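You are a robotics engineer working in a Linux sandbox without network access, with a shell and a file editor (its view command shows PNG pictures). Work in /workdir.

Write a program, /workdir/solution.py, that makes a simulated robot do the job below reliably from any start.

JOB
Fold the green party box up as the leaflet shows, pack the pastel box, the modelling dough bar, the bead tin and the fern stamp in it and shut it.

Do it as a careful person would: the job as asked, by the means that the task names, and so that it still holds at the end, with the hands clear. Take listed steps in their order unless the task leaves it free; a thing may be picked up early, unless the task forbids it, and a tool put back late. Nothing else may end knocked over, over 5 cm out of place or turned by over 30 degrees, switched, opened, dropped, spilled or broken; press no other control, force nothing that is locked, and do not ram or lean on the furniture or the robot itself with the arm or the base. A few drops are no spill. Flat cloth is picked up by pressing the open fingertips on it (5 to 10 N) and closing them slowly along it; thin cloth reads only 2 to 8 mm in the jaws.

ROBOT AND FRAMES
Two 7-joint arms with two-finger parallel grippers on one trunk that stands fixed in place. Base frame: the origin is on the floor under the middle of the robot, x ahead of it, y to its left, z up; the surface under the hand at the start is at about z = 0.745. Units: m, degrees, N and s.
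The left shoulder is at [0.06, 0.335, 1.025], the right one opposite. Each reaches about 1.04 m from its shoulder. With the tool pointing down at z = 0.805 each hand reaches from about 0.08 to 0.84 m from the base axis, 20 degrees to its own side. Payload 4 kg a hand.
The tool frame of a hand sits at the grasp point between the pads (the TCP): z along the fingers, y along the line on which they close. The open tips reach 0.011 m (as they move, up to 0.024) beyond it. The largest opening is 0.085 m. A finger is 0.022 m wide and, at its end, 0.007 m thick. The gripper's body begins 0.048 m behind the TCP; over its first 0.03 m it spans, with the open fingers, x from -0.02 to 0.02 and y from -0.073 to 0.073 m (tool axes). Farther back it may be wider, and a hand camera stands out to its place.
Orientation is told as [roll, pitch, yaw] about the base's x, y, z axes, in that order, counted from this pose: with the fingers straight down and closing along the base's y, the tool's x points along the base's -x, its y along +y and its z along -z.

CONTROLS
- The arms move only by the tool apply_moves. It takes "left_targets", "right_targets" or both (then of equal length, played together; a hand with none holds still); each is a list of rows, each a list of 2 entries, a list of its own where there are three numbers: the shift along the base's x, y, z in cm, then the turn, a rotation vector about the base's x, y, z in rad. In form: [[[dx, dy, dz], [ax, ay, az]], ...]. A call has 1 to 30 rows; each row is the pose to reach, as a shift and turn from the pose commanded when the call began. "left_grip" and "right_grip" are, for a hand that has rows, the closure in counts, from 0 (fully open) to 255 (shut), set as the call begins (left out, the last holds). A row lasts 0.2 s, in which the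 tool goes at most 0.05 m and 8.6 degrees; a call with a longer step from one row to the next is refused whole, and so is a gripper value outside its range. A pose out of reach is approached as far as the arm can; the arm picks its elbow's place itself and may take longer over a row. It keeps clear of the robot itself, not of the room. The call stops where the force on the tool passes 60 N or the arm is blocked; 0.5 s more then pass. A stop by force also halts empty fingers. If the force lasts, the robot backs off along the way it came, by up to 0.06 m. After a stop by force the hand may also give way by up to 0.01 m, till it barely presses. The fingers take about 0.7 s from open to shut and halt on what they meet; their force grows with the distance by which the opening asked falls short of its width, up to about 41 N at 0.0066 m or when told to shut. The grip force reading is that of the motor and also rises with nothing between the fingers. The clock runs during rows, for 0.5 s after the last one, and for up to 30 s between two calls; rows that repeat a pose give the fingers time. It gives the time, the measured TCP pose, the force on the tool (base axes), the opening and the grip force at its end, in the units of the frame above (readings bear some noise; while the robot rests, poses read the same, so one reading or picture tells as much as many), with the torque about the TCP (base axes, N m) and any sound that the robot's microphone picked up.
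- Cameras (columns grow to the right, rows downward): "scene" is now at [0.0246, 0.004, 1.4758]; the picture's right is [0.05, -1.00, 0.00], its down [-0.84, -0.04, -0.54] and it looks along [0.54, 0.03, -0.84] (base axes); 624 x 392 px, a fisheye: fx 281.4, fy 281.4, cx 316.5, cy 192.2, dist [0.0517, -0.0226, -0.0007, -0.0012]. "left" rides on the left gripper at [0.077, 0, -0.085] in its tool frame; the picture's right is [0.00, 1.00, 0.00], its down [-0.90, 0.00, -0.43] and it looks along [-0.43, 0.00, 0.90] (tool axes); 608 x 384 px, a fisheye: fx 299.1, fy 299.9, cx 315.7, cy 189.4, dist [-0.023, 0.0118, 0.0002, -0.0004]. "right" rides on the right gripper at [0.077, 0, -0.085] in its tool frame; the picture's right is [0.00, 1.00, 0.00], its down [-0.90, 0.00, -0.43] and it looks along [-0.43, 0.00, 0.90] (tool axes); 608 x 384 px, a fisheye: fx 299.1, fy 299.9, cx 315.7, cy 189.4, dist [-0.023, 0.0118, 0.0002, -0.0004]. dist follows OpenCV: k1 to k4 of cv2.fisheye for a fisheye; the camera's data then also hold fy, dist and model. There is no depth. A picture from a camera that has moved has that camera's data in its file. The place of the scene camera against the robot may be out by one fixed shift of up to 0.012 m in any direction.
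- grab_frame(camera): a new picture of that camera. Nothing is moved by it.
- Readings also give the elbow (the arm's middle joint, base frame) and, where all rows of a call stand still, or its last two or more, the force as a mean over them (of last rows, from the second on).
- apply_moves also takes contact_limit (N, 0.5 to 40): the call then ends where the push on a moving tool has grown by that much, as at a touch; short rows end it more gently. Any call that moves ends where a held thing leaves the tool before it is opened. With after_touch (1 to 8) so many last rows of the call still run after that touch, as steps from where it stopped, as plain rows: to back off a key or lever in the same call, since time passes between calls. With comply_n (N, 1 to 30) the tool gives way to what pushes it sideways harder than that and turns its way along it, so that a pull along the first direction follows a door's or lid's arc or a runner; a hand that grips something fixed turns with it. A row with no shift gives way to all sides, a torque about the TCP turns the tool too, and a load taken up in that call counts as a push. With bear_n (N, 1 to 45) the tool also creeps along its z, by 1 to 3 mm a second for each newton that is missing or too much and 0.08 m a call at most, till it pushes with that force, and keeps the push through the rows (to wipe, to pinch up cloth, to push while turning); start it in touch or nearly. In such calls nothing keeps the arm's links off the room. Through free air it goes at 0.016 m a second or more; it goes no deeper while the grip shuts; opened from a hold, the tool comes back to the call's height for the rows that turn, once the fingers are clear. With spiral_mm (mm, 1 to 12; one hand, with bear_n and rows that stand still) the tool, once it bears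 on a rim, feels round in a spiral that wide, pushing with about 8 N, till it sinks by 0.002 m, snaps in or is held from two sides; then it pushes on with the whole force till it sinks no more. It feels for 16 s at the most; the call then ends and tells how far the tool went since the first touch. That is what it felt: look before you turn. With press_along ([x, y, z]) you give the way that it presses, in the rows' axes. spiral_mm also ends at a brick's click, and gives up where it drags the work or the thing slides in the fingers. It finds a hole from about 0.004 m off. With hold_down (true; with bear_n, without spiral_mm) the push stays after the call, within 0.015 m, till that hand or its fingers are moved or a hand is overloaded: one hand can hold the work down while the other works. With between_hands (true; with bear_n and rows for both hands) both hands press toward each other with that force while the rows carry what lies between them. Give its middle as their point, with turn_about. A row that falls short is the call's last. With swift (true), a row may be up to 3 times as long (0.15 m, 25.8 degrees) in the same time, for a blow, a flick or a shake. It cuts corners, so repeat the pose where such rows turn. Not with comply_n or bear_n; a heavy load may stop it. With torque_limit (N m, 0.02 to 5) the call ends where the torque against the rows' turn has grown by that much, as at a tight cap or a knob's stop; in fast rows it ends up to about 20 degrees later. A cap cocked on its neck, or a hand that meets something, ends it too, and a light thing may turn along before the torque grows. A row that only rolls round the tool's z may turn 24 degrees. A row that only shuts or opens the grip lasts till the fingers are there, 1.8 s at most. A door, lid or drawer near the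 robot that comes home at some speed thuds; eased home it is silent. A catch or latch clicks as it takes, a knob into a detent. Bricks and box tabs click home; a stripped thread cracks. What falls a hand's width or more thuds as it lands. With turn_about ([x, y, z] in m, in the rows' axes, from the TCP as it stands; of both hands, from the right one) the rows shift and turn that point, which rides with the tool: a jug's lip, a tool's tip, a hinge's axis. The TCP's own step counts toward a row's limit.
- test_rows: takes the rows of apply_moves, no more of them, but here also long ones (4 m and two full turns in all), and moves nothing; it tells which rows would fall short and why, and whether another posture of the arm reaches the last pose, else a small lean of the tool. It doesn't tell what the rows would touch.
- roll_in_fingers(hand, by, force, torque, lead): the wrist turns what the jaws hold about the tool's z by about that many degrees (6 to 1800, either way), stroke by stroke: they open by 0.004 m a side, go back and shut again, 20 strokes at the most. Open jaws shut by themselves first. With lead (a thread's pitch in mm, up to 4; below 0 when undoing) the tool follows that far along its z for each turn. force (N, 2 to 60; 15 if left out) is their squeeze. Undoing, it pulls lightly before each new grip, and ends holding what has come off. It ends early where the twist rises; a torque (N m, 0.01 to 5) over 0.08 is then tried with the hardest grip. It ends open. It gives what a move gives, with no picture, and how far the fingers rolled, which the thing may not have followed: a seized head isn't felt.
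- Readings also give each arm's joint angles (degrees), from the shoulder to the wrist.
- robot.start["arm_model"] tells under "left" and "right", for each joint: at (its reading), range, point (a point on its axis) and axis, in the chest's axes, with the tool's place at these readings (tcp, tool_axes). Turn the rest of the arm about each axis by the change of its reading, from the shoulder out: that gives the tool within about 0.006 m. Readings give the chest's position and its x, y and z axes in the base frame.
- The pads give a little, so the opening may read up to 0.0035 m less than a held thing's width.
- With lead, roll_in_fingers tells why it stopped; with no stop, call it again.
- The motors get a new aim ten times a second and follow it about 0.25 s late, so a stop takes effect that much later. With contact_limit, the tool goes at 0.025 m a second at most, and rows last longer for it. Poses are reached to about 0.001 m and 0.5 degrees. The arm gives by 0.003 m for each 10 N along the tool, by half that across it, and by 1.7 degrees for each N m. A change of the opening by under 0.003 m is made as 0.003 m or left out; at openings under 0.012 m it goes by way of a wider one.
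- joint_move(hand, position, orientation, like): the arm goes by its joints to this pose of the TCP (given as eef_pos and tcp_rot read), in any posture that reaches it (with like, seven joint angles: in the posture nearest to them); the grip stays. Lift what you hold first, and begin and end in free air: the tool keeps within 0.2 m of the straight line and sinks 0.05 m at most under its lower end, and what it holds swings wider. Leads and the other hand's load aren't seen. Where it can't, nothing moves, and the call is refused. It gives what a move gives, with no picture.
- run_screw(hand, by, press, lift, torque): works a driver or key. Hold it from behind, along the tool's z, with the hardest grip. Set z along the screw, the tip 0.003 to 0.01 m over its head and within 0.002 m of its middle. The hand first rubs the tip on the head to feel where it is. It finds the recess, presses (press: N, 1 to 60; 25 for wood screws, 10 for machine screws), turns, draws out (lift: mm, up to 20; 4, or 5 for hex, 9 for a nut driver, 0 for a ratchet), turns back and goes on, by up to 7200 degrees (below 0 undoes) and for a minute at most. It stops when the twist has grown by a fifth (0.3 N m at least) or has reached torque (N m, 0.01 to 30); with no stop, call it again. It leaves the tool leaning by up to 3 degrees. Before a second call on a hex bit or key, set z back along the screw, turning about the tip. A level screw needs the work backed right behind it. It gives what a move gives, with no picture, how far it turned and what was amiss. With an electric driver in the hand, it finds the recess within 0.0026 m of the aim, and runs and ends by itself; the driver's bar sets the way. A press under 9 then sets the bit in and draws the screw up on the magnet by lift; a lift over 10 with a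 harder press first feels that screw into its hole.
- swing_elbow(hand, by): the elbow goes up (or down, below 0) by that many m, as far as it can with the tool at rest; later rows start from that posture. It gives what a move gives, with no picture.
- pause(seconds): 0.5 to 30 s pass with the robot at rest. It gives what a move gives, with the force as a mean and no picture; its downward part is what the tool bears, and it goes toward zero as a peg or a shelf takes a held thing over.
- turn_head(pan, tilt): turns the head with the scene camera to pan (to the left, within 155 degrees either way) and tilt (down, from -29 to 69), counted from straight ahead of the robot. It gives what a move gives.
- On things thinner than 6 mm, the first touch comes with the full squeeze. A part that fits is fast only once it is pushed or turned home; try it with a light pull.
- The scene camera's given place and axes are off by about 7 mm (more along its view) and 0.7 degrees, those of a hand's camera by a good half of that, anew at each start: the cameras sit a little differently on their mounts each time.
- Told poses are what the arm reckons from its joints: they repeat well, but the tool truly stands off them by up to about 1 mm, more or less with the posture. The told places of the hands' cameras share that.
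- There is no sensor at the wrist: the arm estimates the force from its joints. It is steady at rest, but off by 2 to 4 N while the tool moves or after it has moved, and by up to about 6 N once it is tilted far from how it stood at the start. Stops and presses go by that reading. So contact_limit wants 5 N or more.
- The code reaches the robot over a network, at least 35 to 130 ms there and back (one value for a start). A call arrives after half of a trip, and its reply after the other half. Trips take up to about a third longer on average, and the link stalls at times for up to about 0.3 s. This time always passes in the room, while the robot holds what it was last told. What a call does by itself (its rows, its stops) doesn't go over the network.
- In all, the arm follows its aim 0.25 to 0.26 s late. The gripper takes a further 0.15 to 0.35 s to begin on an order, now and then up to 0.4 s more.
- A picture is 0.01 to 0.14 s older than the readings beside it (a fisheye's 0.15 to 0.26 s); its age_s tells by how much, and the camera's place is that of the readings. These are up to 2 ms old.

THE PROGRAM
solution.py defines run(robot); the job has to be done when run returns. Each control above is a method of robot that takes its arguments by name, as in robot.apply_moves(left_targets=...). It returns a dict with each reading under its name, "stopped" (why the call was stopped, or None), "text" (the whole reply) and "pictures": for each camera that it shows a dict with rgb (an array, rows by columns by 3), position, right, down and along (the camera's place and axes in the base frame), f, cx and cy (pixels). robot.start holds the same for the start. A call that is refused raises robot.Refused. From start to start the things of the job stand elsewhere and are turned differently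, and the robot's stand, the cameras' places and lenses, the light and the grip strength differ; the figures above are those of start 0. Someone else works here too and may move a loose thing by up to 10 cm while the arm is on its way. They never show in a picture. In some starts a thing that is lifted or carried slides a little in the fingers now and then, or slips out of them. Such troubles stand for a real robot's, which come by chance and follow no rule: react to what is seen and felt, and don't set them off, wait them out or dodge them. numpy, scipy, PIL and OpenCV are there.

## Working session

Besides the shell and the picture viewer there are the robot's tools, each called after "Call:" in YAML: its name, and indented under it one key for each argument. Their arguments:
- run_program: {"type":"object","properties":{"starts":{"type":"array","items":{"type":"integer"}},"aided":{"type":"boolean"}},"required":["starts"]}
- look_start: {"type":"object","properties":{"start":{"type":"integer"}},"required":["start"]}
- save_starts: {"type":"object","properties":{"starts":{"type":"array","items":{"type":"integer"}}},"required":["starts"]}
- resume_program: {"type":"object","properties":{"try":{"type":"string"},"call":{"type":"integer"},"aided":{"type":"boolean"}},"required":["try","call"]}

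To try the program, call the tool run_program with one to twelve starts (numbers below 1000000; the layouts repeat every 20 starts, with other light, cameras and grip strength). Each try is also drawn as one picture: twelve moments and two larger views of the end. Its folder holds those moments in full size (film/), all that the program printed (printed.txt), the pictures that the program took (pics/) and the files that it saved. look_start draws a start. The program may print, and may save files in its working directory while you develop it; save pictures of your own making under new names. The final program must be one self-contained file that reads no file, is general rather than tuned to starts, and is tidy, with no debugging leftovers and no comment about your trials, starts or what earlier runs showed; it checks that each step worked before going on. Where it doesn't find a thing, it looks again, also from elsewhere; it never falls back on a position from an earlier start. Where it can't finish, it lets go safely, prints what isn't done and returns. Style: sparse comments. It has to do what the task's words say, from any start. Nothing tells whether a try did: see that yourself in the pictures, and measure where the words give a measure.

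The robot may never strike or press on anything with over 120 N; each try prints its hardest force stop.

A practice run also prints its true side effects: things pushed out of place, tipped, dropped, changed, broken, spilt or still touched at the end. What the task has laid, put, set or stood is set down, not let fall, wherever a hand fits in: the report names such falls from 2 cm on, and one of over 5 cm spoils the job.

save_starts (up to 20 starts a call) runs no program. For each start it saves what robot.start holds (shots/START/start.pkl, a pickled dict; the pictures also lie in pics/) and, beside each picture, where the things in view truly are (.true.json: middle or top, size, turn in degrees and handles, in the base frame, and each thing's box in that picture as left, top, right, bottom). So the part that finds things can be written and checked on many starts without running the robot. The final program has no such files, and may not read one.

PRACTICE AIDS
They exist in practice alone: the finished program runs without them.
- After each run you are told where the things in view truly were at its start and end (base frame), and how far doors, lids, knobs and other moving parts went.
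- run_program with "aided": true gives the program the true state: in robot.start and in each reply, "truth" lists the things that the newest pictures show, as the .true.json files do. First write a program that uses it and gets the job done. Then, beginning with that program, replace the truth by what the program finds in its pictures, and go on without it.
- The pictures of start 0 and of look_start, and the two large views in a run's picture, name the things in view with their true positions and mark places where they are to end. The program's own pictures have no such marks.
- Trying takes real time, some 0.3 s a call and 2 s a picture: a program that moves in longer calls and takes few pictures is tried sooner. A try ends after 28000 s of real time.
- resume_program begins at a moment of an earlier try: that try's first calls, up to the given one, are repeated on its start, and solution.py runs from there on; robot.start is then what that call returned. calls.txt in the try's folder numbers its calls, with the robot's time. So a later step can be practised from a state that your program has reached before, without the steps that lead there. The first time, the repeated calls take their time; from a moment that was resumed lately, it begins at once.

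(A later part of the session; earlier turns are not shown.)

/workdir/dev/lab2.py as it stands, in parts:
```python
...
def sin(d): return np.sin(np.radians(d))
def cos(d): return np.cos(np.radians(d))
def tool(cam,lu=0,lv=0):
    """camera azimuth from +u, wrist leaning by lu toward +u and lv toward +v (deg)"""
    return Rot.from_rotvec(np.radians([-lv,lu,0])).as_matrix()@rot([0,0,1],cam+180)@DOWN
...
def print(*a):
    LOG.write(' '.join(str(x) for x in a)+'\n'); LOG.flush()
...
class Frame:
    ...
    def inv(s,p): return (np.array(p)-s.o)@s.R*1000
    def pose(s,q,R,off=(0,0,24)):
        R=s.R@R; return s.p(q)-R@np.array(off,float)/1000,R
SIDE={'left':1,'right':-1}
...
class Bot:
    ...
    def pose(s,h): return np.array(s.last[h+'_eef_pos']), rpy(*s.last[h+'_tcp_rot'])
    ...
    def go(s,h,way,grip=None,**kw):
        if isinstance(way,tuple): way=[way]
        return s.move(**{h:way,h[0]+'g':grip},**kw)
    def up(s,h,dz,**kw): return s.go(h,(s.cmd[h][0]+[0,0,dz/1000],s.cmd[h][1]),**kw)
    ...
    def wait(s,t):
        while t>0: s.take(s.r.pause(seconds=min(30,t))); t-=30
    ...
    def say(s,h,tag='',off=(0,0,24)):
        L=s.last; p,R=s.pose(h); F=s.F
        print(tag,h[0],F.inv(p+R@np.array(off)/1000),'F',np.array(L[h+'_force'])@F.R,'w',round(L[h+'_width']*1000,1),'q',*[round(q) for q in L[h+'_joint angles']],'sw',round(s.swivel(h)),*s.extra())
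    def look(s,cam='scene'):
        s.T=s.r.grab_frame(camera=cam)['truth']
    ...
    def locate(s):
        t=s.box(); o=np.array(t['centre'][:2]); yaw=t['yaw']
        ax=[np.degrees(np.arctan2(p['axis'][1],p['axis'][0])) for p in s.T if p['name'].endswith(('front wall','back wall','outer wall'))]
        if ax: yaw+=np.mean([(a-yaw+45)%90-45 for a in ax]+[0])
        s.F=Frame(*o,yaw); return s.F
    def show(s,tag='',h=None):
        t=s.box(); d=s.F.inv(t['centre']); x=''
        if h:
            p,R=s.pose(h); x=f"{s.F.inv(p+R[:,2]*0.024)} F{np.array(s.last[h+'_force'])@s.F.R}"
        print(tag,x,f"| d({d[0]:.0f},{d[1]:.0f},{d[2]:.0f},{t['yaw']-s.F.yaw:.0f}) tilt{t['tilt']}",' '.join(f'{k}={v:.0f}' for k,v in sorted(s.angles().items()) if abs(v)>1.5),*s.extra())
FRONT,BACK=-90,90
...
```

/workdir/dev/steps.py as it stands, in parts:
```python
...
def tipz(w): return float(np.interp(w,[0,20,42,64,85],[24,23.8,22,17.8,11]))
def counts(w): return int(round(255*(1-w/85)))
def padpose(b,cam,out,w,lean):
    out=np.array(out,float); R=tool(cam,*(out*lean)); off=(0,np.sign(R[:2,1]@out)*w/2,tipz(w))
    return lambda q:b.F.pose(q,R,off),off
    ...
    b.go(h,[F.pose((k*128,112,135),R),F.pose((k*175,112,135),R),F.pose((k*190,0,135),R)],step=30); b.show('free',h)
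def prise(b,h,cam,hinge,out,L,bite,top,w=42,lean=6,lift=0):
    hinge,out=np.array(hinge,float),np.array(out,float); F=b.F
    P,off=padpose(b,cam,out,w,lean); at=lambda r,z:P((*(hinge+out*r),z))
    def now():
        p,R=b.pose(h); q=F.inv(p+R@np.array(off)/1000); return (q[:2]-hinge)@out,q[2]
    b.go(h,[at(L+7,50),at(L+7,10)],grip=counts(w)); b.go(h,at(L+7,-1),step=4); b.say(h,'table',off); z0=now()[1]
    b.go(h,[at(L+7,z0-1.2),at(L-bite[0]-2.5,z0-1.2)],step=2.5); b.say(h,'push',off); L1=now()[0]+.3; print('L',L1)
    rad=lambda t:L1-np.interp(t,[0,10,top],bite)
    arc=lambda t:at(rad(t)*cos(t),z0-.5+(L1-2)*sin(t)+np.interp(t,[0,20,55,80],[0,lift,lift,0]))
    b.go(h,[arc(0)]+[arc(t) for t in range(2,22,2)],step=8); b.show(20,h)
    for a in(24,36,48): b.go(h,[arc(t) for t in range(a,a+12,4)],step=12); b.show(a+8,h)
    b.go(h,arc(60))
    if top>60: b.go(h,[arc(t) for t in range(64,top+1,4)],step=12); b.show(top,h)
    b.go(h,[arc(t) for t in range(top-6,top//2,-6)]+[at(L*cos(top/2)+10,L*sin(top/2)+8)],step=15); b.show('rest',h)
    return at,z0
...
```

```bash
cd /workdir; cp dev/steps.py dev/steps_prefold.py
python3 - <<'E'
s=open('dev/steps.py').read()
a=s.index("def prise(b,h")
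s=s[:a]+"""def prise(b,h,cam,hinge,out,L,bite,top,w=42,lean=6):
    hinge,out=np.array(hinge,float),np.array(out,float); F=b.F
    P,off=padpose(b,cam,out,w,lean); at=lambda r,z:P((*(hinge+out*r),z))
    def now():
        p,R=b.pose(h); q=F.inv(p+R@np.array(off)/1000); return (q[:2]-hinge)@out,q[2]
    b.go(h,[at(L+7,50),at(L+7,10)],grip=counts(w)); b.go(h,at(L+7,-1),step=4); b.say(h,'table',off); z0=now()[1]
    b.go(h,[at(L+7,z0-1.2),at(L-bite-2.5,z0-1.2)],step=2.5); b.say(h,'push',off); L1=now()[0]+.3; print('L',L1)
    arc=lambda t:at((L1-bite)*cos(t),z0-.5+(L1-bite/2)*sin(t))
    b.go(h,[arc(0)]+[arc(t) for t in(2,4,7,10,14,18,22)]+[arc(t) for t in np.linspace(26,top,7)],step=12); b.show(top,h)
    b.go(h,[arc(t) for t in range(top-6,top//2,-6)]+[at(L+7,L*sin(top/2)),at(L+7,6)],step=15); b.show('rest',h)
    return at
def side(b,h,wait=3):
    k=-SIDE[h]; F=b.F
    def fing(u,z,w,lean,y):
        R=tool(FRONT,k*lean); return F.pose((k*u,0,z),R,(0,np.sign(R[0,1])*k*y,tipz(w)))
    b.go(h,F.pose((k*190,0,140),tool(FRONT,k*6)),grip=128); b.look(h); F=b.locate()
    at=prise(b,h,FRONT,(k*161,0),(k,0),60,4.5,52)
    rad=lambda t:np.interp(t,[3,24],[117,112])
    arc=lambda t:at(rad(t)*cos(t)+1.5*sin(t)-62.7,rad(t)*sin(t))
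    b.go(h,[arc(t) for t in range(3,46,4)],step=10); b.show(44,h)
    b.go(h,[arc(t) for t in range(48,86,4)],step=12); b.show(84,h)
    b.go(h,[arc(t) for t in range(78,40,-6)],step=15); b.show('down',h)
    w=55; back=lambda u,z,lean=15:fing(u,z,w,lean,-w/2-6.5)
    b.go(h,[back(160,125,6),back(215,110,6),back(215,62,10)],grip=counts(w),step=20); b.show('under',h)
    for way in([(195,62),(165,80),(135,92)],[(112,88),(97,84),(84,80)],[(76,72)],[(73,64)],[(72,58)]):
        b.go(h,[back(*x) for x in way],step=8); b.show(way[-1],h)
    b.wait(wait); b.go(h,[back(72,70,18),back(70,84,24)],step=8); b.show('unload',h)
    outer=lambda u,z,w,lean:fing(u,z,w,lean,w/2)
    b.go(h,[outer(120,52,55,30),outer(101.5,48,55,30)],step=6); b.show('catch',h)
    for z,w,lean in((44,50,22),(34,46,15),(26,36,8),(20,26,4),(18,17,0)):
        b.go(h,outer(101,z,w,lean),grip=counts(w),step=4); b.show('z%d w%d'%(z,w),h)
        if np.linalg.norm(b.last[h+'_force'])>18:
            b.go(h,[b.cmd[h]]*3,grip=counts(55)); return b.up(h,100,step=10)
    b.go(h,[outer(100,18,10,0)]*2,grip=255); b.show('shut',h); b.say(h)
    b.go(h,outer(100,13,10,0),step=2); b.show('down',h); b.say(h)
    b.go(h,[outer(100,13,10,0)]*2,grip=counts(30)); b.show('open',h)
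    b.up(h,100,step=15); b.show('up',h)
"""
open('dev/steps.py','w').write(s)
E
cat dev/lab2.py dev/steps.py > solution.py; cat >> solution.py <<'E'
def run(robot):
    b=Bot(robot); b.look(); F=b.locate(); b.show()
    side(b,'right')
    b.look(); b.look('left'); b.look('right');b.show()
E
```

```text
(no output)
```

Call:
resume_program:
  try: "028_start19"
  call: 106
  aided: true

```text
start 19: the program ran to its end; ended at 342 s after 32 calls; force stops 0; side effects: party box is still touched; picture: runs/031_start19/film.png
truly, at the start (base frame, m): green party box middle [0.453, 0.192, 0.746], turned -84.0 degrees; pastel box middle [0.511, -0.138, 0.762], turned -13.0 degrees; green party box inside top [0.457, 0.193, 0.748], turned -84.0 degrees; modelling dough bar middle [0.599, -0.16, 0.763], turned -20.0 degrees; bead tin middle [0.483, -0.226, 0.762], turned -21.0 degrees; fern stamp middle [0.572, -0.252, 0.763], turned -10.0 degrees; green party box right back ear middle [0.555, 0.08, 0.746], turned to 0.0 degrees (shut 90.0, open 0.0); green party box back wall middle [0.543, 0.202, 0.746], turned to -0.0 degrees (shut 90.0, open 0.0); green party box right outer wall middle [0.467, 0.065, 0.746], turned to 0.0 degrees (shut 90.0, open 0.0); green party box right wall top middle [0.471, 0.032, 0.746], turned to 0.0 degrees (shut 90.0, open 0.0); green party box right lid wing middle [0.645, 0.104, 0.746], turned to 0.0 degrees (shut 90.0, open 0.0); green party box lid middle [0.632, 0.212, 0.746], turned to -0.0 degrees (shut 90.0, open 0.0); green party box right inner wall middle [0.474, 0.0, 0.746], turned to 0.0 degrees (shut 90.0, open 0.0); green party box right front ear middle [0.377, 0.061, 0.746], turned to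 -0.0 degrees (shut 90.0, open 0.0); green party box front wall middle [0.363, 0.182, 0.746], turned to 0.0 degrees (shut 90.0, open 0.0); green party box left back ear middle [0.528, 0.324, 0.746], turned to 0.0 degrees (shut 90.0, open 0.0)
truly, at the end (base frame, m): green party box middle [0.458, 0.191, 0.746], turned -82.0 degrees; pastel box middle [0.511, -0.138, 0.762], turned -13.0 degrees; green party box inside top [0.462, 0.192, 0.748], turned -82.0 degrees; modelling dough bar middle [0.599, -0.16, 0.763], turned -20.0 degrees; bead tin middle [0.483, -0.226, 0.762], turned -21.0 degrees; fern stamp middle [0.572, -0.252, 0.763], turned -10.0 degrees; green party box right inner wall middle [0.474, 0.084, 0.812], turned to 65.4 degrees (shut 90.0, open 0.0); green party box back wall middle [0.524, 0.201, 0.776], turned to 80.7 degrees (shut 90.0, open 0.0); green party box right lid wing middle [0.554, 0.095, 0.865], turned to 1.3 degrees (shut 90.0, open 0.0); green party box left outer wall middle [0.44, 0.318, 0.747], turned to 0.1 degrees (shut 90.0, open 0.0); green party box front wall middle [0.393, 0.182, 0.775], turned to 81.1 degrees (shut 90.0, open 0.0); green party box right wall top middle [0.478, 0.058, 0.797], turned to 38.4 degrees (shut 90.0, open 0.0); green party box left back ear middle [0.506, 0.322, 0.774], turned to -0.7 degrees (shut 90.0, open 0.0); green party box left front ear middle [0.375, 0.302, 0.774], turned to -1.0 degrees (shut 90.0, open 0.0); green party box right front ear middle [0.434, 0.089, 0.779], turned to 83.7 degrees (shut 90.0, open 0.0); green party box right back ear middle [0.511, 0.101, 0.779], turned to 85.8 degrees (shut 90.0, open 0.0)
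truly, parts that move: green party box right back ear turns from 90 (shut) to 0 (open) degrees: 0 at the start, 0 to 101.4 on the way, 85.8 at the end; green party box back wall turns from 90 (shut) to 0 (open) degrees: -0 at the start, -0 to 82.5 on the way, 80.7 at the end; green party box right outer wall turns from 90 (shut) to 0 (open) degrees: 0 at the start, 0 to 92.1 on the way, 89.3 at the end; green party box right wall top turns from 90 (shut) to 0 (open) degrees: 0 at the start, 0 to 69.4 on the way, 38.4 at the end; green party box right lid wing turns from 90 (shut) to 0 (open) degrees: 0 at the start, 0 to 1.3 on the way, 1.3 at the end; green party box lid turns from 90 (shut) to 0 (open) degrees: -0 at the start, -0 to 0.3 on the way, 0.3 at the end; green party box right inner wall turns from 90 (shut) to 0 (open) degrees: 0 at the start, 0 to 118.1 on the way, 65.4 at the end; green party box right front ear turns from 90 (shut) to 0 (open) degrees: -0 at the start, -0 to 101 on the way, 83.7 at the end
```

```bash
cd /workdir; ./L | sed 's/| d(.*tilt0/|/'
```

```text
/workdir/runs/031_start19/
  | B=81 F=81 rbe=86
table r [227.1   0.1   1.1] F [-0.6 -1.   3.7] w 42.0 q 1 67 -65 90 63 61 109 sw 57
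push r [219.8  -0.2   0.8] F [ 9.5 -1.1  4.4] w 43.3 q 2 67 -64 89 62 62 109 sw 57
L 59.08274032608996
52 [177.1  -0.   47.1] F[ 5.8 -3.   3.5] | B=81 F=81 rbe=86 rfe=84 ri=34 rt=18
rest [206.6  -0.3   6.4] F[ 0.1 -0.7  1.1] | B=81 F=81 rfe=84 ri=13 rt=4
44 [159.8  -0.   77.4] F[ 2.2 -0.3 -0.3] | B=81 F=81 rbe=86 rfe=84 ri=26 ro=26 rt=13
84 [ 90.4   0.  112.4] F[ 1.7 -0.7  1.1] | B=81 F=81 rbe=86 rfe=84 ri=25 ro=66 rt=13
down [160.8  -0.5  75.4] F[-0.8 -1.5  2.3] | B=81 F=81 rbe=86 rfe=84 ri=15 ro=36 rt=6
under [247.6  -0.3  52. ] F[ 0.3 -0.   0.8] | B=81 F=81 ri=14 ro=30 rt=5
(135, 92) [166.2  -0.5  79.6] F[2.2 0.7 0.2] | B=81 F=81 rbe=86 rfe=84 ri=18 ro=62 rt=8
(84, 80) [115.7   0.5  68.6] F[3.5 0.2 2. ] | B=80 F=80 rbe=96 rfe=95 ri=22 ro=91 rt=12
(76, 72) [105.8   0.5  63.8] F[ 1.1 -0.5  6.5] | B=80 F=80 rbe=101 rfe=101 ri=31 ro=92 rt=22
(73, 64) [103.1   0.5  55.3] F[1.4 1.  7.4] | B=80 F=80 rbe=101 rfe=101 ri=30 ro=92 rt=52
(72, 58) [101.1   0.5  50.4] F[ 0.6 -1.2  7.4] | B=80 F=80 rbe=101 rfe=101 ri=29 ro=92 rt=68
unload [99.7 -0.3 67.2] F[-0.5 -0.9 -0.2] | B=80 F=80 rbe=88 rfe=88 ri=17 ro=85 rt=46
catch [74.6 -0.4 58.6] F[-0.9 -0.1  1.2] | B=80 F=80 rbe=92 rfe=92 ri=21 ro=90 rt=55
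z44 w50 [76.5  0.1 51.4] F[-0.5  0.7  3.8] | B=80 F=80 rbe=90 rfe=90 ri=28 ro=87 rt=66
z34 w46 [77.6 -0.7 39.7] F[ 1.  -1.   3.9] | B=80 F=80 rbe=93 rfe=93 ri=44 ro=89 rt=69
z26 w36 [82.  -0.3 29.8] F[ 0.2 -0.8  5.6] | B=81 F=81 rbe=92 rfe=92 ri=75 ro=90 rt=64
z20 w26 [87.2  0.4 24.6] F[-0.9  0.8  7.4] | B=81 F=81 rbe=89 rfe=89 ri=94 ro=89 rt=62
z18 w17 [93.8 -0.  20.5] F[ 1.  -2.2  7.1] | B=82 F=82 rbe=90 rfe=90 ri=114 ro=90 rt=63
shut [94.9 -0.5 18.6] F[-0.8 -1.5  0.4] | B=82 F=82 rbe=90 rfe=90 ri=118 ro=90 rt=62
 r [94.9 -0.5 18.6] F [-0.8 -1.5  0.4] w 9.2 q 21 68 -61 71 58 72 108 sw 55
down [94.9 -0.5 18.6] F[ 0.4 -3.8  8.1] | B=82 F=82 rbe=90 rfe=90 ri=118 ro=90 rt=62
 r [94.9 -0.5 18.6] F [ 0.4 -3.8  8.1] w 9.2 q 21 68 -61 71 58 72 108 sw 55
open [95.3 -0.4 18.2] F[-1.9 -0.9  1.5] | B=82 F=82 rbe=89 rfe=89 ri=107 ro=89 rt=59
up [ 95.6  -0.1 114.3] F[ 0.8 -0.4 -0.7] | B=81 F=81 rbe=86 rfe=84 ri=65 rt=38
  | B=81 F=81 rbe=86 rfe=84 ri=65 rt=38
```

```bash
cd /workdir; ls; ls runs | tail -5
```

```text
L
dev
pics
runs
shots
solution.py
start0
027_start19
028_start19
029_start19
030_start19
031_start19
```

```bash
cd /workdir; cat dev/lab2.py; cat dev/steps.py
```

```text
import numpy as np, json, pickle, time
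from scipy.spatial.transform import Rotation as Rot
np.set_printoptions(precision=1, suppress=True, linewidth=200)
DOWN = np.diag([-1.0, 1.0, -1.0])
TABLE=0.745
def rpy(r,p,y): return Rot.from_euler('xyz',[r,p,y],degrees=True).as_matrix()@DOWN
def rot(axis,deg): return Rot.from_rotvec(np.array(axis,float)/np.linalg.norm(axis)*np.radians(deg)).as_matrix()
def sin(d): return np.sin(np.radians(d))
def cos(d): return np.cos(np.radians(d))
def tool(cam,lu=0,lv=0):
    """camera azimuth from +u, wrist leaning by lu toward +u and lv toward +v (deg)"""
    return Rot.from_rotvec(np.radians([-lv,lu,0])).as_matrix()@rot([0,0,1],cam+180)@DOWN
LOG=open('log.txt','w')
def print(*a):
    LOG.write(' '.join(str(x) for x in a)+'\n'); LOG.flush()
SHORT={'front wall':'F','back wall':'B','lid':'L','tuck flap':'T'}
for s_,c_ in(('left','l'),('right','r')):
    for n_,k_ in(('front ear','fe'),('back ear','be'),('outer wall','o'),('wall top','t'),('inner wall','i'),('lid wing','w')): SHORT[s_+' '+n_]=c_+k_
class Frame:
    def __init__(s,x,y,yaw):
        s.R=rot([0,0,1],yaw); s.o=np.array([x,y,TABLE]); s.yaw=yaw
    def p(s,q): return s.o+s.R@np.array(q,float)/1000
    def inv(s,p): return (np.array(p)-s.o)@s.R*1000
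    def pose(s,q,R,off=(0,0,24)):
        R=s.R@R; return s.p(q)-R@np.array(off,float)/1000,R
SIDE={'left':1,'right':-1}
def shoulder(h): return np.array([0.06,0.335*SIDE[h],1.025])
def posture(h,pose,swivel=40):
    p,R=pose; k=SIDE[h]; a,b=0.4208,0.3144
    d=p-0.3095*R[:,2]-shoulder(h); n=np.linalg.norm(d); d/=n; n=min(n,a+b-1e-4)
    out=np.cross([0,0,k],d); out/=np.linalg.norm(out); up=np.cross(d,out)*k
    side=up*cos(swivel)+out*sin(swivel)
    c=(a*a+n*n-b*b)/(2*a*n); z=d*c+side*np.sqrt(1-c*c); y=np.cross(side,d)
    U=np.column_stack([np.cross(y,z),y,z]); q4=np.degrees(np.arccos((n*n-a*a-b*b)/(2*a*b)))
    q1,q2,q3=Rot.from_matrix(U).as_euler('ZYZ',degrees=True)
    q5,q6,q7=Rot.from_matrix((U@rot([0,1,0],q4)).T@R@np.diag([-1,-1,1])).as_euler('ZYZ',degrees=True)
    return [float(v) for v in(-k*q1,q2,k*q3,q4,k*q5,q6,k*q7)], shoulder(h)+a*z
class Bot:
    def swivel(s,h):
        p,R=s.pose(h); k=SIDE[h]; d=p-0.3095*R[:,2]-shoulder(h); d/=np.linalg.norm(d)
        out=np.cross([0,0,k],d); out/=np.linalg.norm(out); up=np.cross(d,out)*k; e=np.array(s.last[h+'_elbow'])-shoulder(h)
        return np.degrees(np.arctan2(e@out,e@up))
    def place(s,h,pose,grip=None,swivel=40):
        return s.jump(h,pose,grip,like=posture(h,pose,swivel)[0])
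    def __init__(s, robot):
        s.r=robot; s.last=robot.start; s.T=robot.start.get('truth',[]); s.F=None; s.A={}
        s.cmd={h:s.pose(h) for h in('left','right')}
    def pose(s,h): return np.array(s.last[h+'_eef_pos']), rpy(*s.last[h+'_tcp_rot'])
    def take(s,r):
        s.last=r; s.T=r.get('truth',s.T); return r
    def dense(s,h,way,step):
        out=[]; p0,Ra=s.cmd[h]
        for p,R in way:
            rv=Rot.from_matrix(R@Ra.T).as_rotvec()
            n=int(max(1,np.ceil(np.linalg.norm(p-p0)/step*1000),np.ceil(np.degrees(np.linalg.norm(rv))/8)))
            out+=[(p0+(p-p0)*k/n,Rot.from_rotvec(rv*k/n).as_matrix()@Ra) for k in range(1,n+1)]
            p0,Ra=p,R
        return out
    def move(s,left=None,right=None,step=40,lg=None,rg=None,**kw):
        ways={h:w for h,w in(('left',left),('right',right)) if w}
        if len(ways)==2 and len(left)==len(right):
            pts={h:[] for h in ways}; keep=dict(s.cmd)
            for k in range(len(left)):
                d={h:s.dense(h,[ways[h][k]],step) for h in ways}; n=max(map(len,d.values()))
                for h in ways:
                    (p0,Ra),(p,R)=s.cmd[h],ways[h][k]; rv=Rot.from_matrix(R@Ra.T).as_rotvec()
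                    pts[h]+=[(p0+(p-p0)*j/n,Rot.from_rotvec(rv*j/n).as_matrix()@Ra) for j in range(1,n+1)]; s.cmd[h]=ways[h][k]
            s.cmd=keep
        else: pts={h:s.dense(h,w,step) for h,w in ways.items()}
        n=max(map(len,pts.values()))
        for h in pts: pts[h]+=[pts[h][-1]]*(n-len(pts[h]))
        i=0
        while i<n:
            a={}
            for h in pts:
                p0,Ra=s.cmd[h]
                a[h+'_targets']=[[list((p-p0)*100),list(Rot.from_matrix(R@Ra.T).as_rotvec())] for p,R in pts[h][i:i+20]]
                g=lg if h=='left' else rg
                if g is not None: a[h+'_grip']=int(g)
            s.take(s.r.apply_moves(**a,**kw))
            if s.last['stopped'] and 'left the tool' in s.last['stopped']:
                for h in pts: s.cmd[h]=s.pose(h)
                k=i+int(s.last['stopped'].split('row ')[1].split()[0].strip(':'))-1
                print('  (left the tool)')
                return s.move(**{h:pts[h][k:] for h in pts},step=step,**kw)
            bad=False
            for h in pts:
                goal=pts[h][i:i+20][-1]; p,R=s.pose(h)
                e=np.linalg.norm(p-goal[0])*1000; ang=np.degrees(Rot.from_matrix(R@goal[1].T).magnitude())
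                f=np.linalg.norm(s.last[h+'_force'])
                off=s.last['stopped'] or e>5+f*0.9 or ang>3+f*0.1
                s.cmd[h]=(p,R) if off or 'bear_n' in kw else goal
                if off: s.say(h,f'  !!{e:.1f}mm {ang:.1f}deg'); bad=True
            if bad: break
            i+=20
        return s.last
    def go(s,h,way,grip=None,**kw):
        if isinstance(way,tuple): way=[way]
        return s.move(**{h:way,h[0]+'g':grip},**kw)
    def up(s,h,dz,**kw): return s.go(h,(s.cmd[h][0]+[0,0,dz/1000],s.cmd[h][1]),**kw)
    def jump(s,h,pose,grip=None,**kw):
        p,R=pose; e=Rot.from_matrix(R@DOWN).as_euler('xyz',degrees=True)
        s.take(s.r.joint_move(hand=h,position=[float(x) for x in p],orientation=[float(x) for x in e],**kw))
        s.cmd[h]=s.pose(h)
        return s.go(h,pose,grip=grip)
    def wait(s,t):
        while t>0: s.take(s.r.pause(seconds=min(30,t))); t-=30
    def extra(s):
        return [l.replace('the force on the tool changed by as much as was asked; the commanded pose now lies on the row\'s line, as far along as the tool got','touch') for l in s.last['text'].split('\n') if l and not l.startswith(('left','right','chest','head','clock'))]
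    def say(s,h,tag='',off=(0,0,24)):
        L=s.last; p,R=s.pose(h); F=s.F
        print(tag,h[0],F.inv(p+R@np.array(off)/1000),'F',np.array(L[h+'_force'])@F.R,'w',round(L[h+'_width']*1000,1),'q',*[round(q) for q in L[h+'_joint angles']],'sw',round(s.swivel(h)),*s.extra())
    def look(s,cam='scene'):
        s.T=s.r.grab_frame(camera=cam)['truth']
    def angles(s):
        d={SHORT[t['name'][16:]]:t['now'] for t in s.T if 'now' in t}; s.A.update(d); return d
    def box(s): return [t for t in s.T if t['name']=='green party box'][0]
    def locate(s):
        t=s.box(); o=np.array(t['centre'][:2]); yaw=t['yaw']
        ax=[np.degrees(np.arctan2(p['axis'][1],p['axis'][0])) for p in s.T if p['name'].endswith(('front wall','back wall','outer wall'))]
        if ax: yaw+=np.mean([(a-yaw+45)%90-45 for a in ax]+[0])
        s.F=Frame(*o,yaw); return s.F
    def show(s,tag='',h=None):
        t=s.box(); d=s.F.inv(t['centre']); x=''
        if h:
            p,R=s.pose(h); x=f"{s.F.inv(p+R[:,2]*0.024)} F{np.array(s.last[h+'_force'])@s.F.R}"
        print(tag,x,f"| d({d[0]:.0f},{d[1]:.0f},{d[2]:.0f},{t['yaw']-s.F.yaw:.0f}) tilt{t['tilt']}",' '.join(f'{k}={v:.0f}' for k,v in sorted(s.angles().items()) if abs(v)>1.5),*s.extra())
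FRONT,BACK=-90,90

def hold(b,h,at,R,force=30,high=100):
    O=(0,0,11); F=b.F
    b.go(h,[F.pose((*at,high),R,O),F.pose((*at,18),R,O)],grip=0); z=-3
    for k in range(4):
        b.go(h,F.pose((*at,z),R,O),step=4); f=b.last[h+'_force'][2]
        if f>force-4: break
        z-=(force-f)/3.5
    b.say(h,'hold %.0f'%z,O)
S=(-11,0,24)
def tipz(w): return float(np.interp(w,[0,20,42,64,85],[24,23.8,22,17.8,11]))
def counts(w): return int(round(255*(1-w/85)))
def padpose(b,cam,out,w,lean):
    out=np.array(out,float); R=tool(cam,*(out*lean)); off=(0,np.sign(R[:2,1]@out)*w/2,tipz(w))
    return lambda q:b.F.pose(q,R,off),off
def pad_lift(b,h,cam,hinge,out,L,pushes,top,key,w=42,lean=6,more=0):
    hinge,out=np.array(hinge,float),np.array(out,float)
    for push in pushes:
        b.locate(); P,off=padpose(b,cam,out,w,lean)
        at=lambda r,z:P((*(hinge+out*r),z))
        b.go(h,[at(L+8,50),at(L+8,12)],grip=counts(w)); b.go(h,[at(L+8,-0.5),at(L-push,-0.5)],step=3); b.say(h,'push %d'%push,off)
        arc=lambda t:at((L-push-more*min(1,t/12))*cos(t),(L-0.5*push)*sin(t)-0.5)
        b.go(h,[arc(t) for t in range(2,26,2)],step=8); b.show(24,h); b.say(h,'',off)
        if b.A[key]>12:
            b.go(h,[arc(t) for t in range(28,top+1,4)],step=12); b.show(top,h)
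            return arc
        b.go(h,at(L+8,80))
def break_back(b):
    F=b.locate()
    b.place('left',F.pose((-45,88,150),tool(BACK)))
    b.place('right',F.pose((65,-110,120),tool(180)),grip=128)
    hold(b,'left',(-45,88),tool(BACK))
    b.look()
    arc=pad_lift(b,'right',180,(65,61.5),(0,-1),181,(3,5,8),52,'B',more=2)
    b.go('right',[arc(t) for t in range(48,14,-4)],step=15); b.show('down','right')
    p,R=b.cmd['right']; b.go('right',[(p+F.R@[0,-0.015,0],R),(p+F.R@[0,-0.015,0.1],R)],step=15)
    b.up('left',30,step=5); b.up('left',100); b.look(); F=b.locate(); b.show('broken')
def break_front(b):
    F=b.F
    hold(b,'left',(15,5),tool(BACK,0,12),35,high=120); b.look()
    arc=pad_lift(b,'right',180,(65,-61.5),(0,-1),58,(4,7,10,13),52,'F',more=2)
    b.go('right',[arc(t) for t in range(48,10,-6)],step=10)
    p,R=b.cmd['right']; b.go('right',[(p+F.R@[0,-0.02,0],R),(p+F.R@[0,-0.02,0.1],R)],step=15)
    b.up('left',30,step=5); b.up('left',130); b.look(); F=b.locate(); b.show('broken')
def raise_back(b,top=141,w=25):
    F=b.F; R=tool(BACK); L=230.5
    b.go('left',F.pose((0,250,160),tool(BACK)),grip=255)
    b.go('right',F.pose((10,-100,150),tool(FRONT,0,-20)))
    hold(b,'right',(10,-40),tool(FRONT,0,-32)); F=b.locate(); b.look(); b.show()
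    def arc(t,r,lean=0): return F.pose((0,61.5+r*cos(t)+1.5*sin(t),r*sin(t)+1.5),tool(BACK,0,lean),S)
    def edge(t,over,lean=0): return F.pose((0,61.5+(L-1)*cos(t),L*sin(t)),tool(BACK,0,lean),(-11,0,24-over))
    t0=b.A['B']
    b.go('left',[F.pose((0,61.5+L*cos(t0-6)+8,L*sin(t0)+30),tool(BACK,0,-5),S),F.pose((0,61.5+L*cos(t0-6)+8,L*sin(t0)-30),R,S)])
    b.go('left',[edge(t,30-(t-t0)*0.15,max(0,t-45)*0.7) for t in np.arange(t0,88,4)],step=10); b.show(85,'left')
    b.go('left',[arc(88,200,30),arc(88,72,30)],step=15)
    b.go('left',[arc(t,72,max(0,30-(t-88))) for t in np.linspace(93,top,11)],step=5); b.show(top,'left')
    b.wait(w); b.show('held %d'%w,'left')
    b.go('left',[arc(t,72,max(0,120-t)) for t in range(125,90,-10)]+[F.pose((0,125,150),tool(BACK,0,15),S),F.pose((0,160,250),R,S)],step=12); b.show('free')
def raise_front(b,holds=((141,25),)):
    R=tool(FRONT,15,-20); F=b.F
    b.up('right',40,step=8); b.go('right',F.pose((35,-135,120),R,S),grip=255)
    b.go('left',[F.pose((-45,100,270),tool(BACK)),F.pose((-45,0,270),tool(0)),F.pose((-45,0,220),tool(FRONT))]); b.say('left')
    F=b.locate(); hold(b,'left',(-45,8),tool(FRONT),35); b.look(); F=b.locate()
    arc=lambda t,r,k=1:F.pose((35,-61.5-r*cos(t)-1.5*sin(t),r*sin(t)+1.5),tool(FRONT,15*k,-20*k),S)
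    R=tool(FRONT,0,-12)
    b.go('right',[F.pose((35,-130,45),R,S),F.pose((35,-130,6),R,S)],step=20); b.show('off','right')
    b.go('right',[F.pose((35,-114,6),R,S),F.pose((35,-108,12),R,S),F.pose((35,-101,22),R,S),arc(50,46),arc(60,46),arc(75,46),arc(90,46)],step=5); b.show(90,'right')
    for top,w in holds:
        b.go('right',[arc(t,46) for t in np.linspace(100,top,5)],step=5); b.show(top,'right')
        b.wait(w); b.show('held %d'%w,'right')
        b.go('right',[arc(t,46) for t in (120,105,90,70)],step=8); b.show('free')
    b.go('right',F.pose((35,-110,46),R,S),step=8)
def earpt(k,e,th,phi=81,r=44,h=16,rho=11):
    up=np.array([0,e*cos(phi),sin(phi)]); n=np.array([0,-e*sin(phi),cos(phi)]); o=np.array([k,0,0.])
    d=cos(th)*o+sin(th)*n; m=-sin(th)*o+cos(th)*n
    return np.array([95*k,61.5*e,1.5])+up*h+d*r-m*(rho+1.5)
def ear(b,h,e,top=150,w=0):
    k=-SIDE[h]; F=b.F; phi=80
    def P(th,r=46,up=0):
        if e>0: cam,lu,lv=[np.interp(th,[0,30,60,90,120],x) for x in([72,72,72,55,40],[25,25,25,17,12],[-8,-10,-16,-20,-20])]
        else: cam,lu,lv=40,15,np.interp(th,[90,150],[-10,-3])
        return F.pose(earpt(k,e,th,phi,r,11)+[0,0,up],tool(-90-k*cam,k*lu,lv),(0,0,18))
    if e>0: b.go(h,[P(0,100,90),P(0,100,5),P(-9,85),P(-12,50)],grip=255,step=30)
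    else: b.go(h,[P(-18,50,90),P(-18,50)],grip=255,step=30)
    t=0
    for mid in (30,60,90,120):
        b.go(h,[P(x) for x in range(t,mid+1,10)],step=8); b.show(mid,h); t=mid
    b.go(h,[P(x) for x in np.linspace(t,top,5)],step=6); b.show(top,h); b.say(h)
    if w: b.wait(w); b.show('held',h)
    b.go(h,[P(x) for x in np.linspace(top,75,7)]+[P(68,62,5),P(68,75,80)],step=15); b.show('free',h)
def nudge(b,h):
    k=-SIDE[h]; F=b.F; R=tool(FRONT,k*5)
    b.go(h,[F.pose((k*70,-102,100),R),F.pose((k*70,-102,42),R)],step=30); b.go(h,F.pose((k*70,-76.5,42),R),step=5); b.show('nudge',h)
    b.go(h,[F.pose((k*70,-95,45),R),F.pose((k*70,-95,100),R)],step=30); R=tool(-90-k*60,k*22,0)
    b.go(h,[F.pose((k*170,0,135),R),F.pose((k*170,135,135),R),F.pose((k*128,135,135),R)],step=30)
    b.go(h,F.pose((k*128,84,135),R),step=10); b.show('nudge',h)
    b.go(h,[F.pose((k*128,112,135),R),F.pose((k*175,112,135),R),F.pose((k*190,0,135),R)],step=30); b.show('free',h)
def prise(b,h,cam,hinge,out,L,bite,top,w=42,lean=6):
    hinge,out=np.array(hinge,float),np.array(out,float); F=b.F
    P,off=padpose(b,cam,out,w,lean); at=lambda r,z:P((*(hinge+out*r),z))
    def now():
        p,R=b.pose(h); q=F.inv(p+R@np.array(off)/1000); return (q[:2]-hinge)@out,q[2]
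    b.go(h,[at(L+7,50),at(L+7,10)],grip=counts(w)); b.go(h,at(L+7,-1),step=4); b.say(h,'table',off); z0=now()[1]
    b.go(h,[at(L+7,z0-1.2),at(L-bite-2.5,z0-1.2)],step=2.5); b.say(h,'push',off); L1=now()[0]+.3; print('L',L1)
    arc=lambda t:at((L1-bite)*cos(t),z0-.5+(L1-bite/2)*sin(t))
    b.go(h,[arc(0)]+[arc(t) for t in(2,4,7,10,14,18,22)]+[arc(t) for t in np.linspace(26,top,7)],step=12); b.show(top,h)
    b.go(h,[arc(t) for t in range(top-6,top//2,-6)]+[at(L+7,L*sin(top/2)),at(L+7,6)],step=15); b.show('rest',h)
    return at
def side(b,h,wait=3):
    k=-SIDE[h]; F=b.F
    def fing(u,z,w,lean,y):
        R=tool(FRONT,k*lean); return F.pose((k*u,0,z),R,(0,np.sign(R[0,1])*k*y,tipz(w)))
    b.go(h,F.pose((k*190,0,140),tool(FRONT,k*6)),grip=128); b.look(h); F=b.locate()
    at=prise(b,h,FRONT,(k*161,0),(k,0),60,4.5,52)
    rad=lambda t:np.interp(t,[3,24],[117,112])
    arc=lambda t:at(rad(t)*cos(t)+1.5*sin(t)-62.7,rad(t)*sin(t))
    b.go(h,[arc(t) for t in range(3,46,4)],step=10); b.show(44,h)
    b.go(h,[arc(t) for t in range(48,86,4)],step=12); b.show(84,h)
    b.go(h,[arc(t) for t in range(78,40,-6)],step=15); b.show('down',h)
    w=55; back=lambda u,z,lean=15:fing(u,z,w,lean,-w/2-6.5)
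    b.go(h,[back(160,125,6),back(215,110,6),back(215,62,10)],grip=counts(w),step=20); b.show('under',h)
    for way in([(195,62),(165,80),(135,92)],[(112,88),(97,84),(84,80)],[(76,72)],[(73,64)],[(72,58)]):
        b.go(h,[back(*x) for x in way],step=8); b.show(way[-1],h)
    b.wait(wait); b.go(h,[back(72,70,18),back(70,84,24)],step=8); b.show('unload',h)
    outer=lambda u,z,w,lean:fing(u,z,w,lean,w/2)
    b.go(h,[outer(120,52,55,30),outer(101.5,48,55,30)],step=6); b.show('catch',h)
    for z,w,lean in((44,50,22),(34,46,15),(26,36,8),(20,26,4),(18,17,0)):
        b.go(h,outer(101,z,w,lean),grip=counts(w),step=4); b.show('z%d w%d'%(z,w),h)
        if np.linalg.norm(b.last[h+'_force'])>18:
            b.go(h,[b.cmd[h]]*3,grip=counts(55)); return b.up(h,100,step=10)
    b.go(h,[outer(100,18,10,0)]*2,grip=255); b.show('shut',h); b.say(h)
    b.go(h,outer(100,13,10,0),step=2); b.show('down',h); b.say(h)
    b.go(h,[outer(100,13,10,0)]*2,grip=counts(30)); b.show('open',h)
    b.up(h,100,step=15); b.show('up',h)
```

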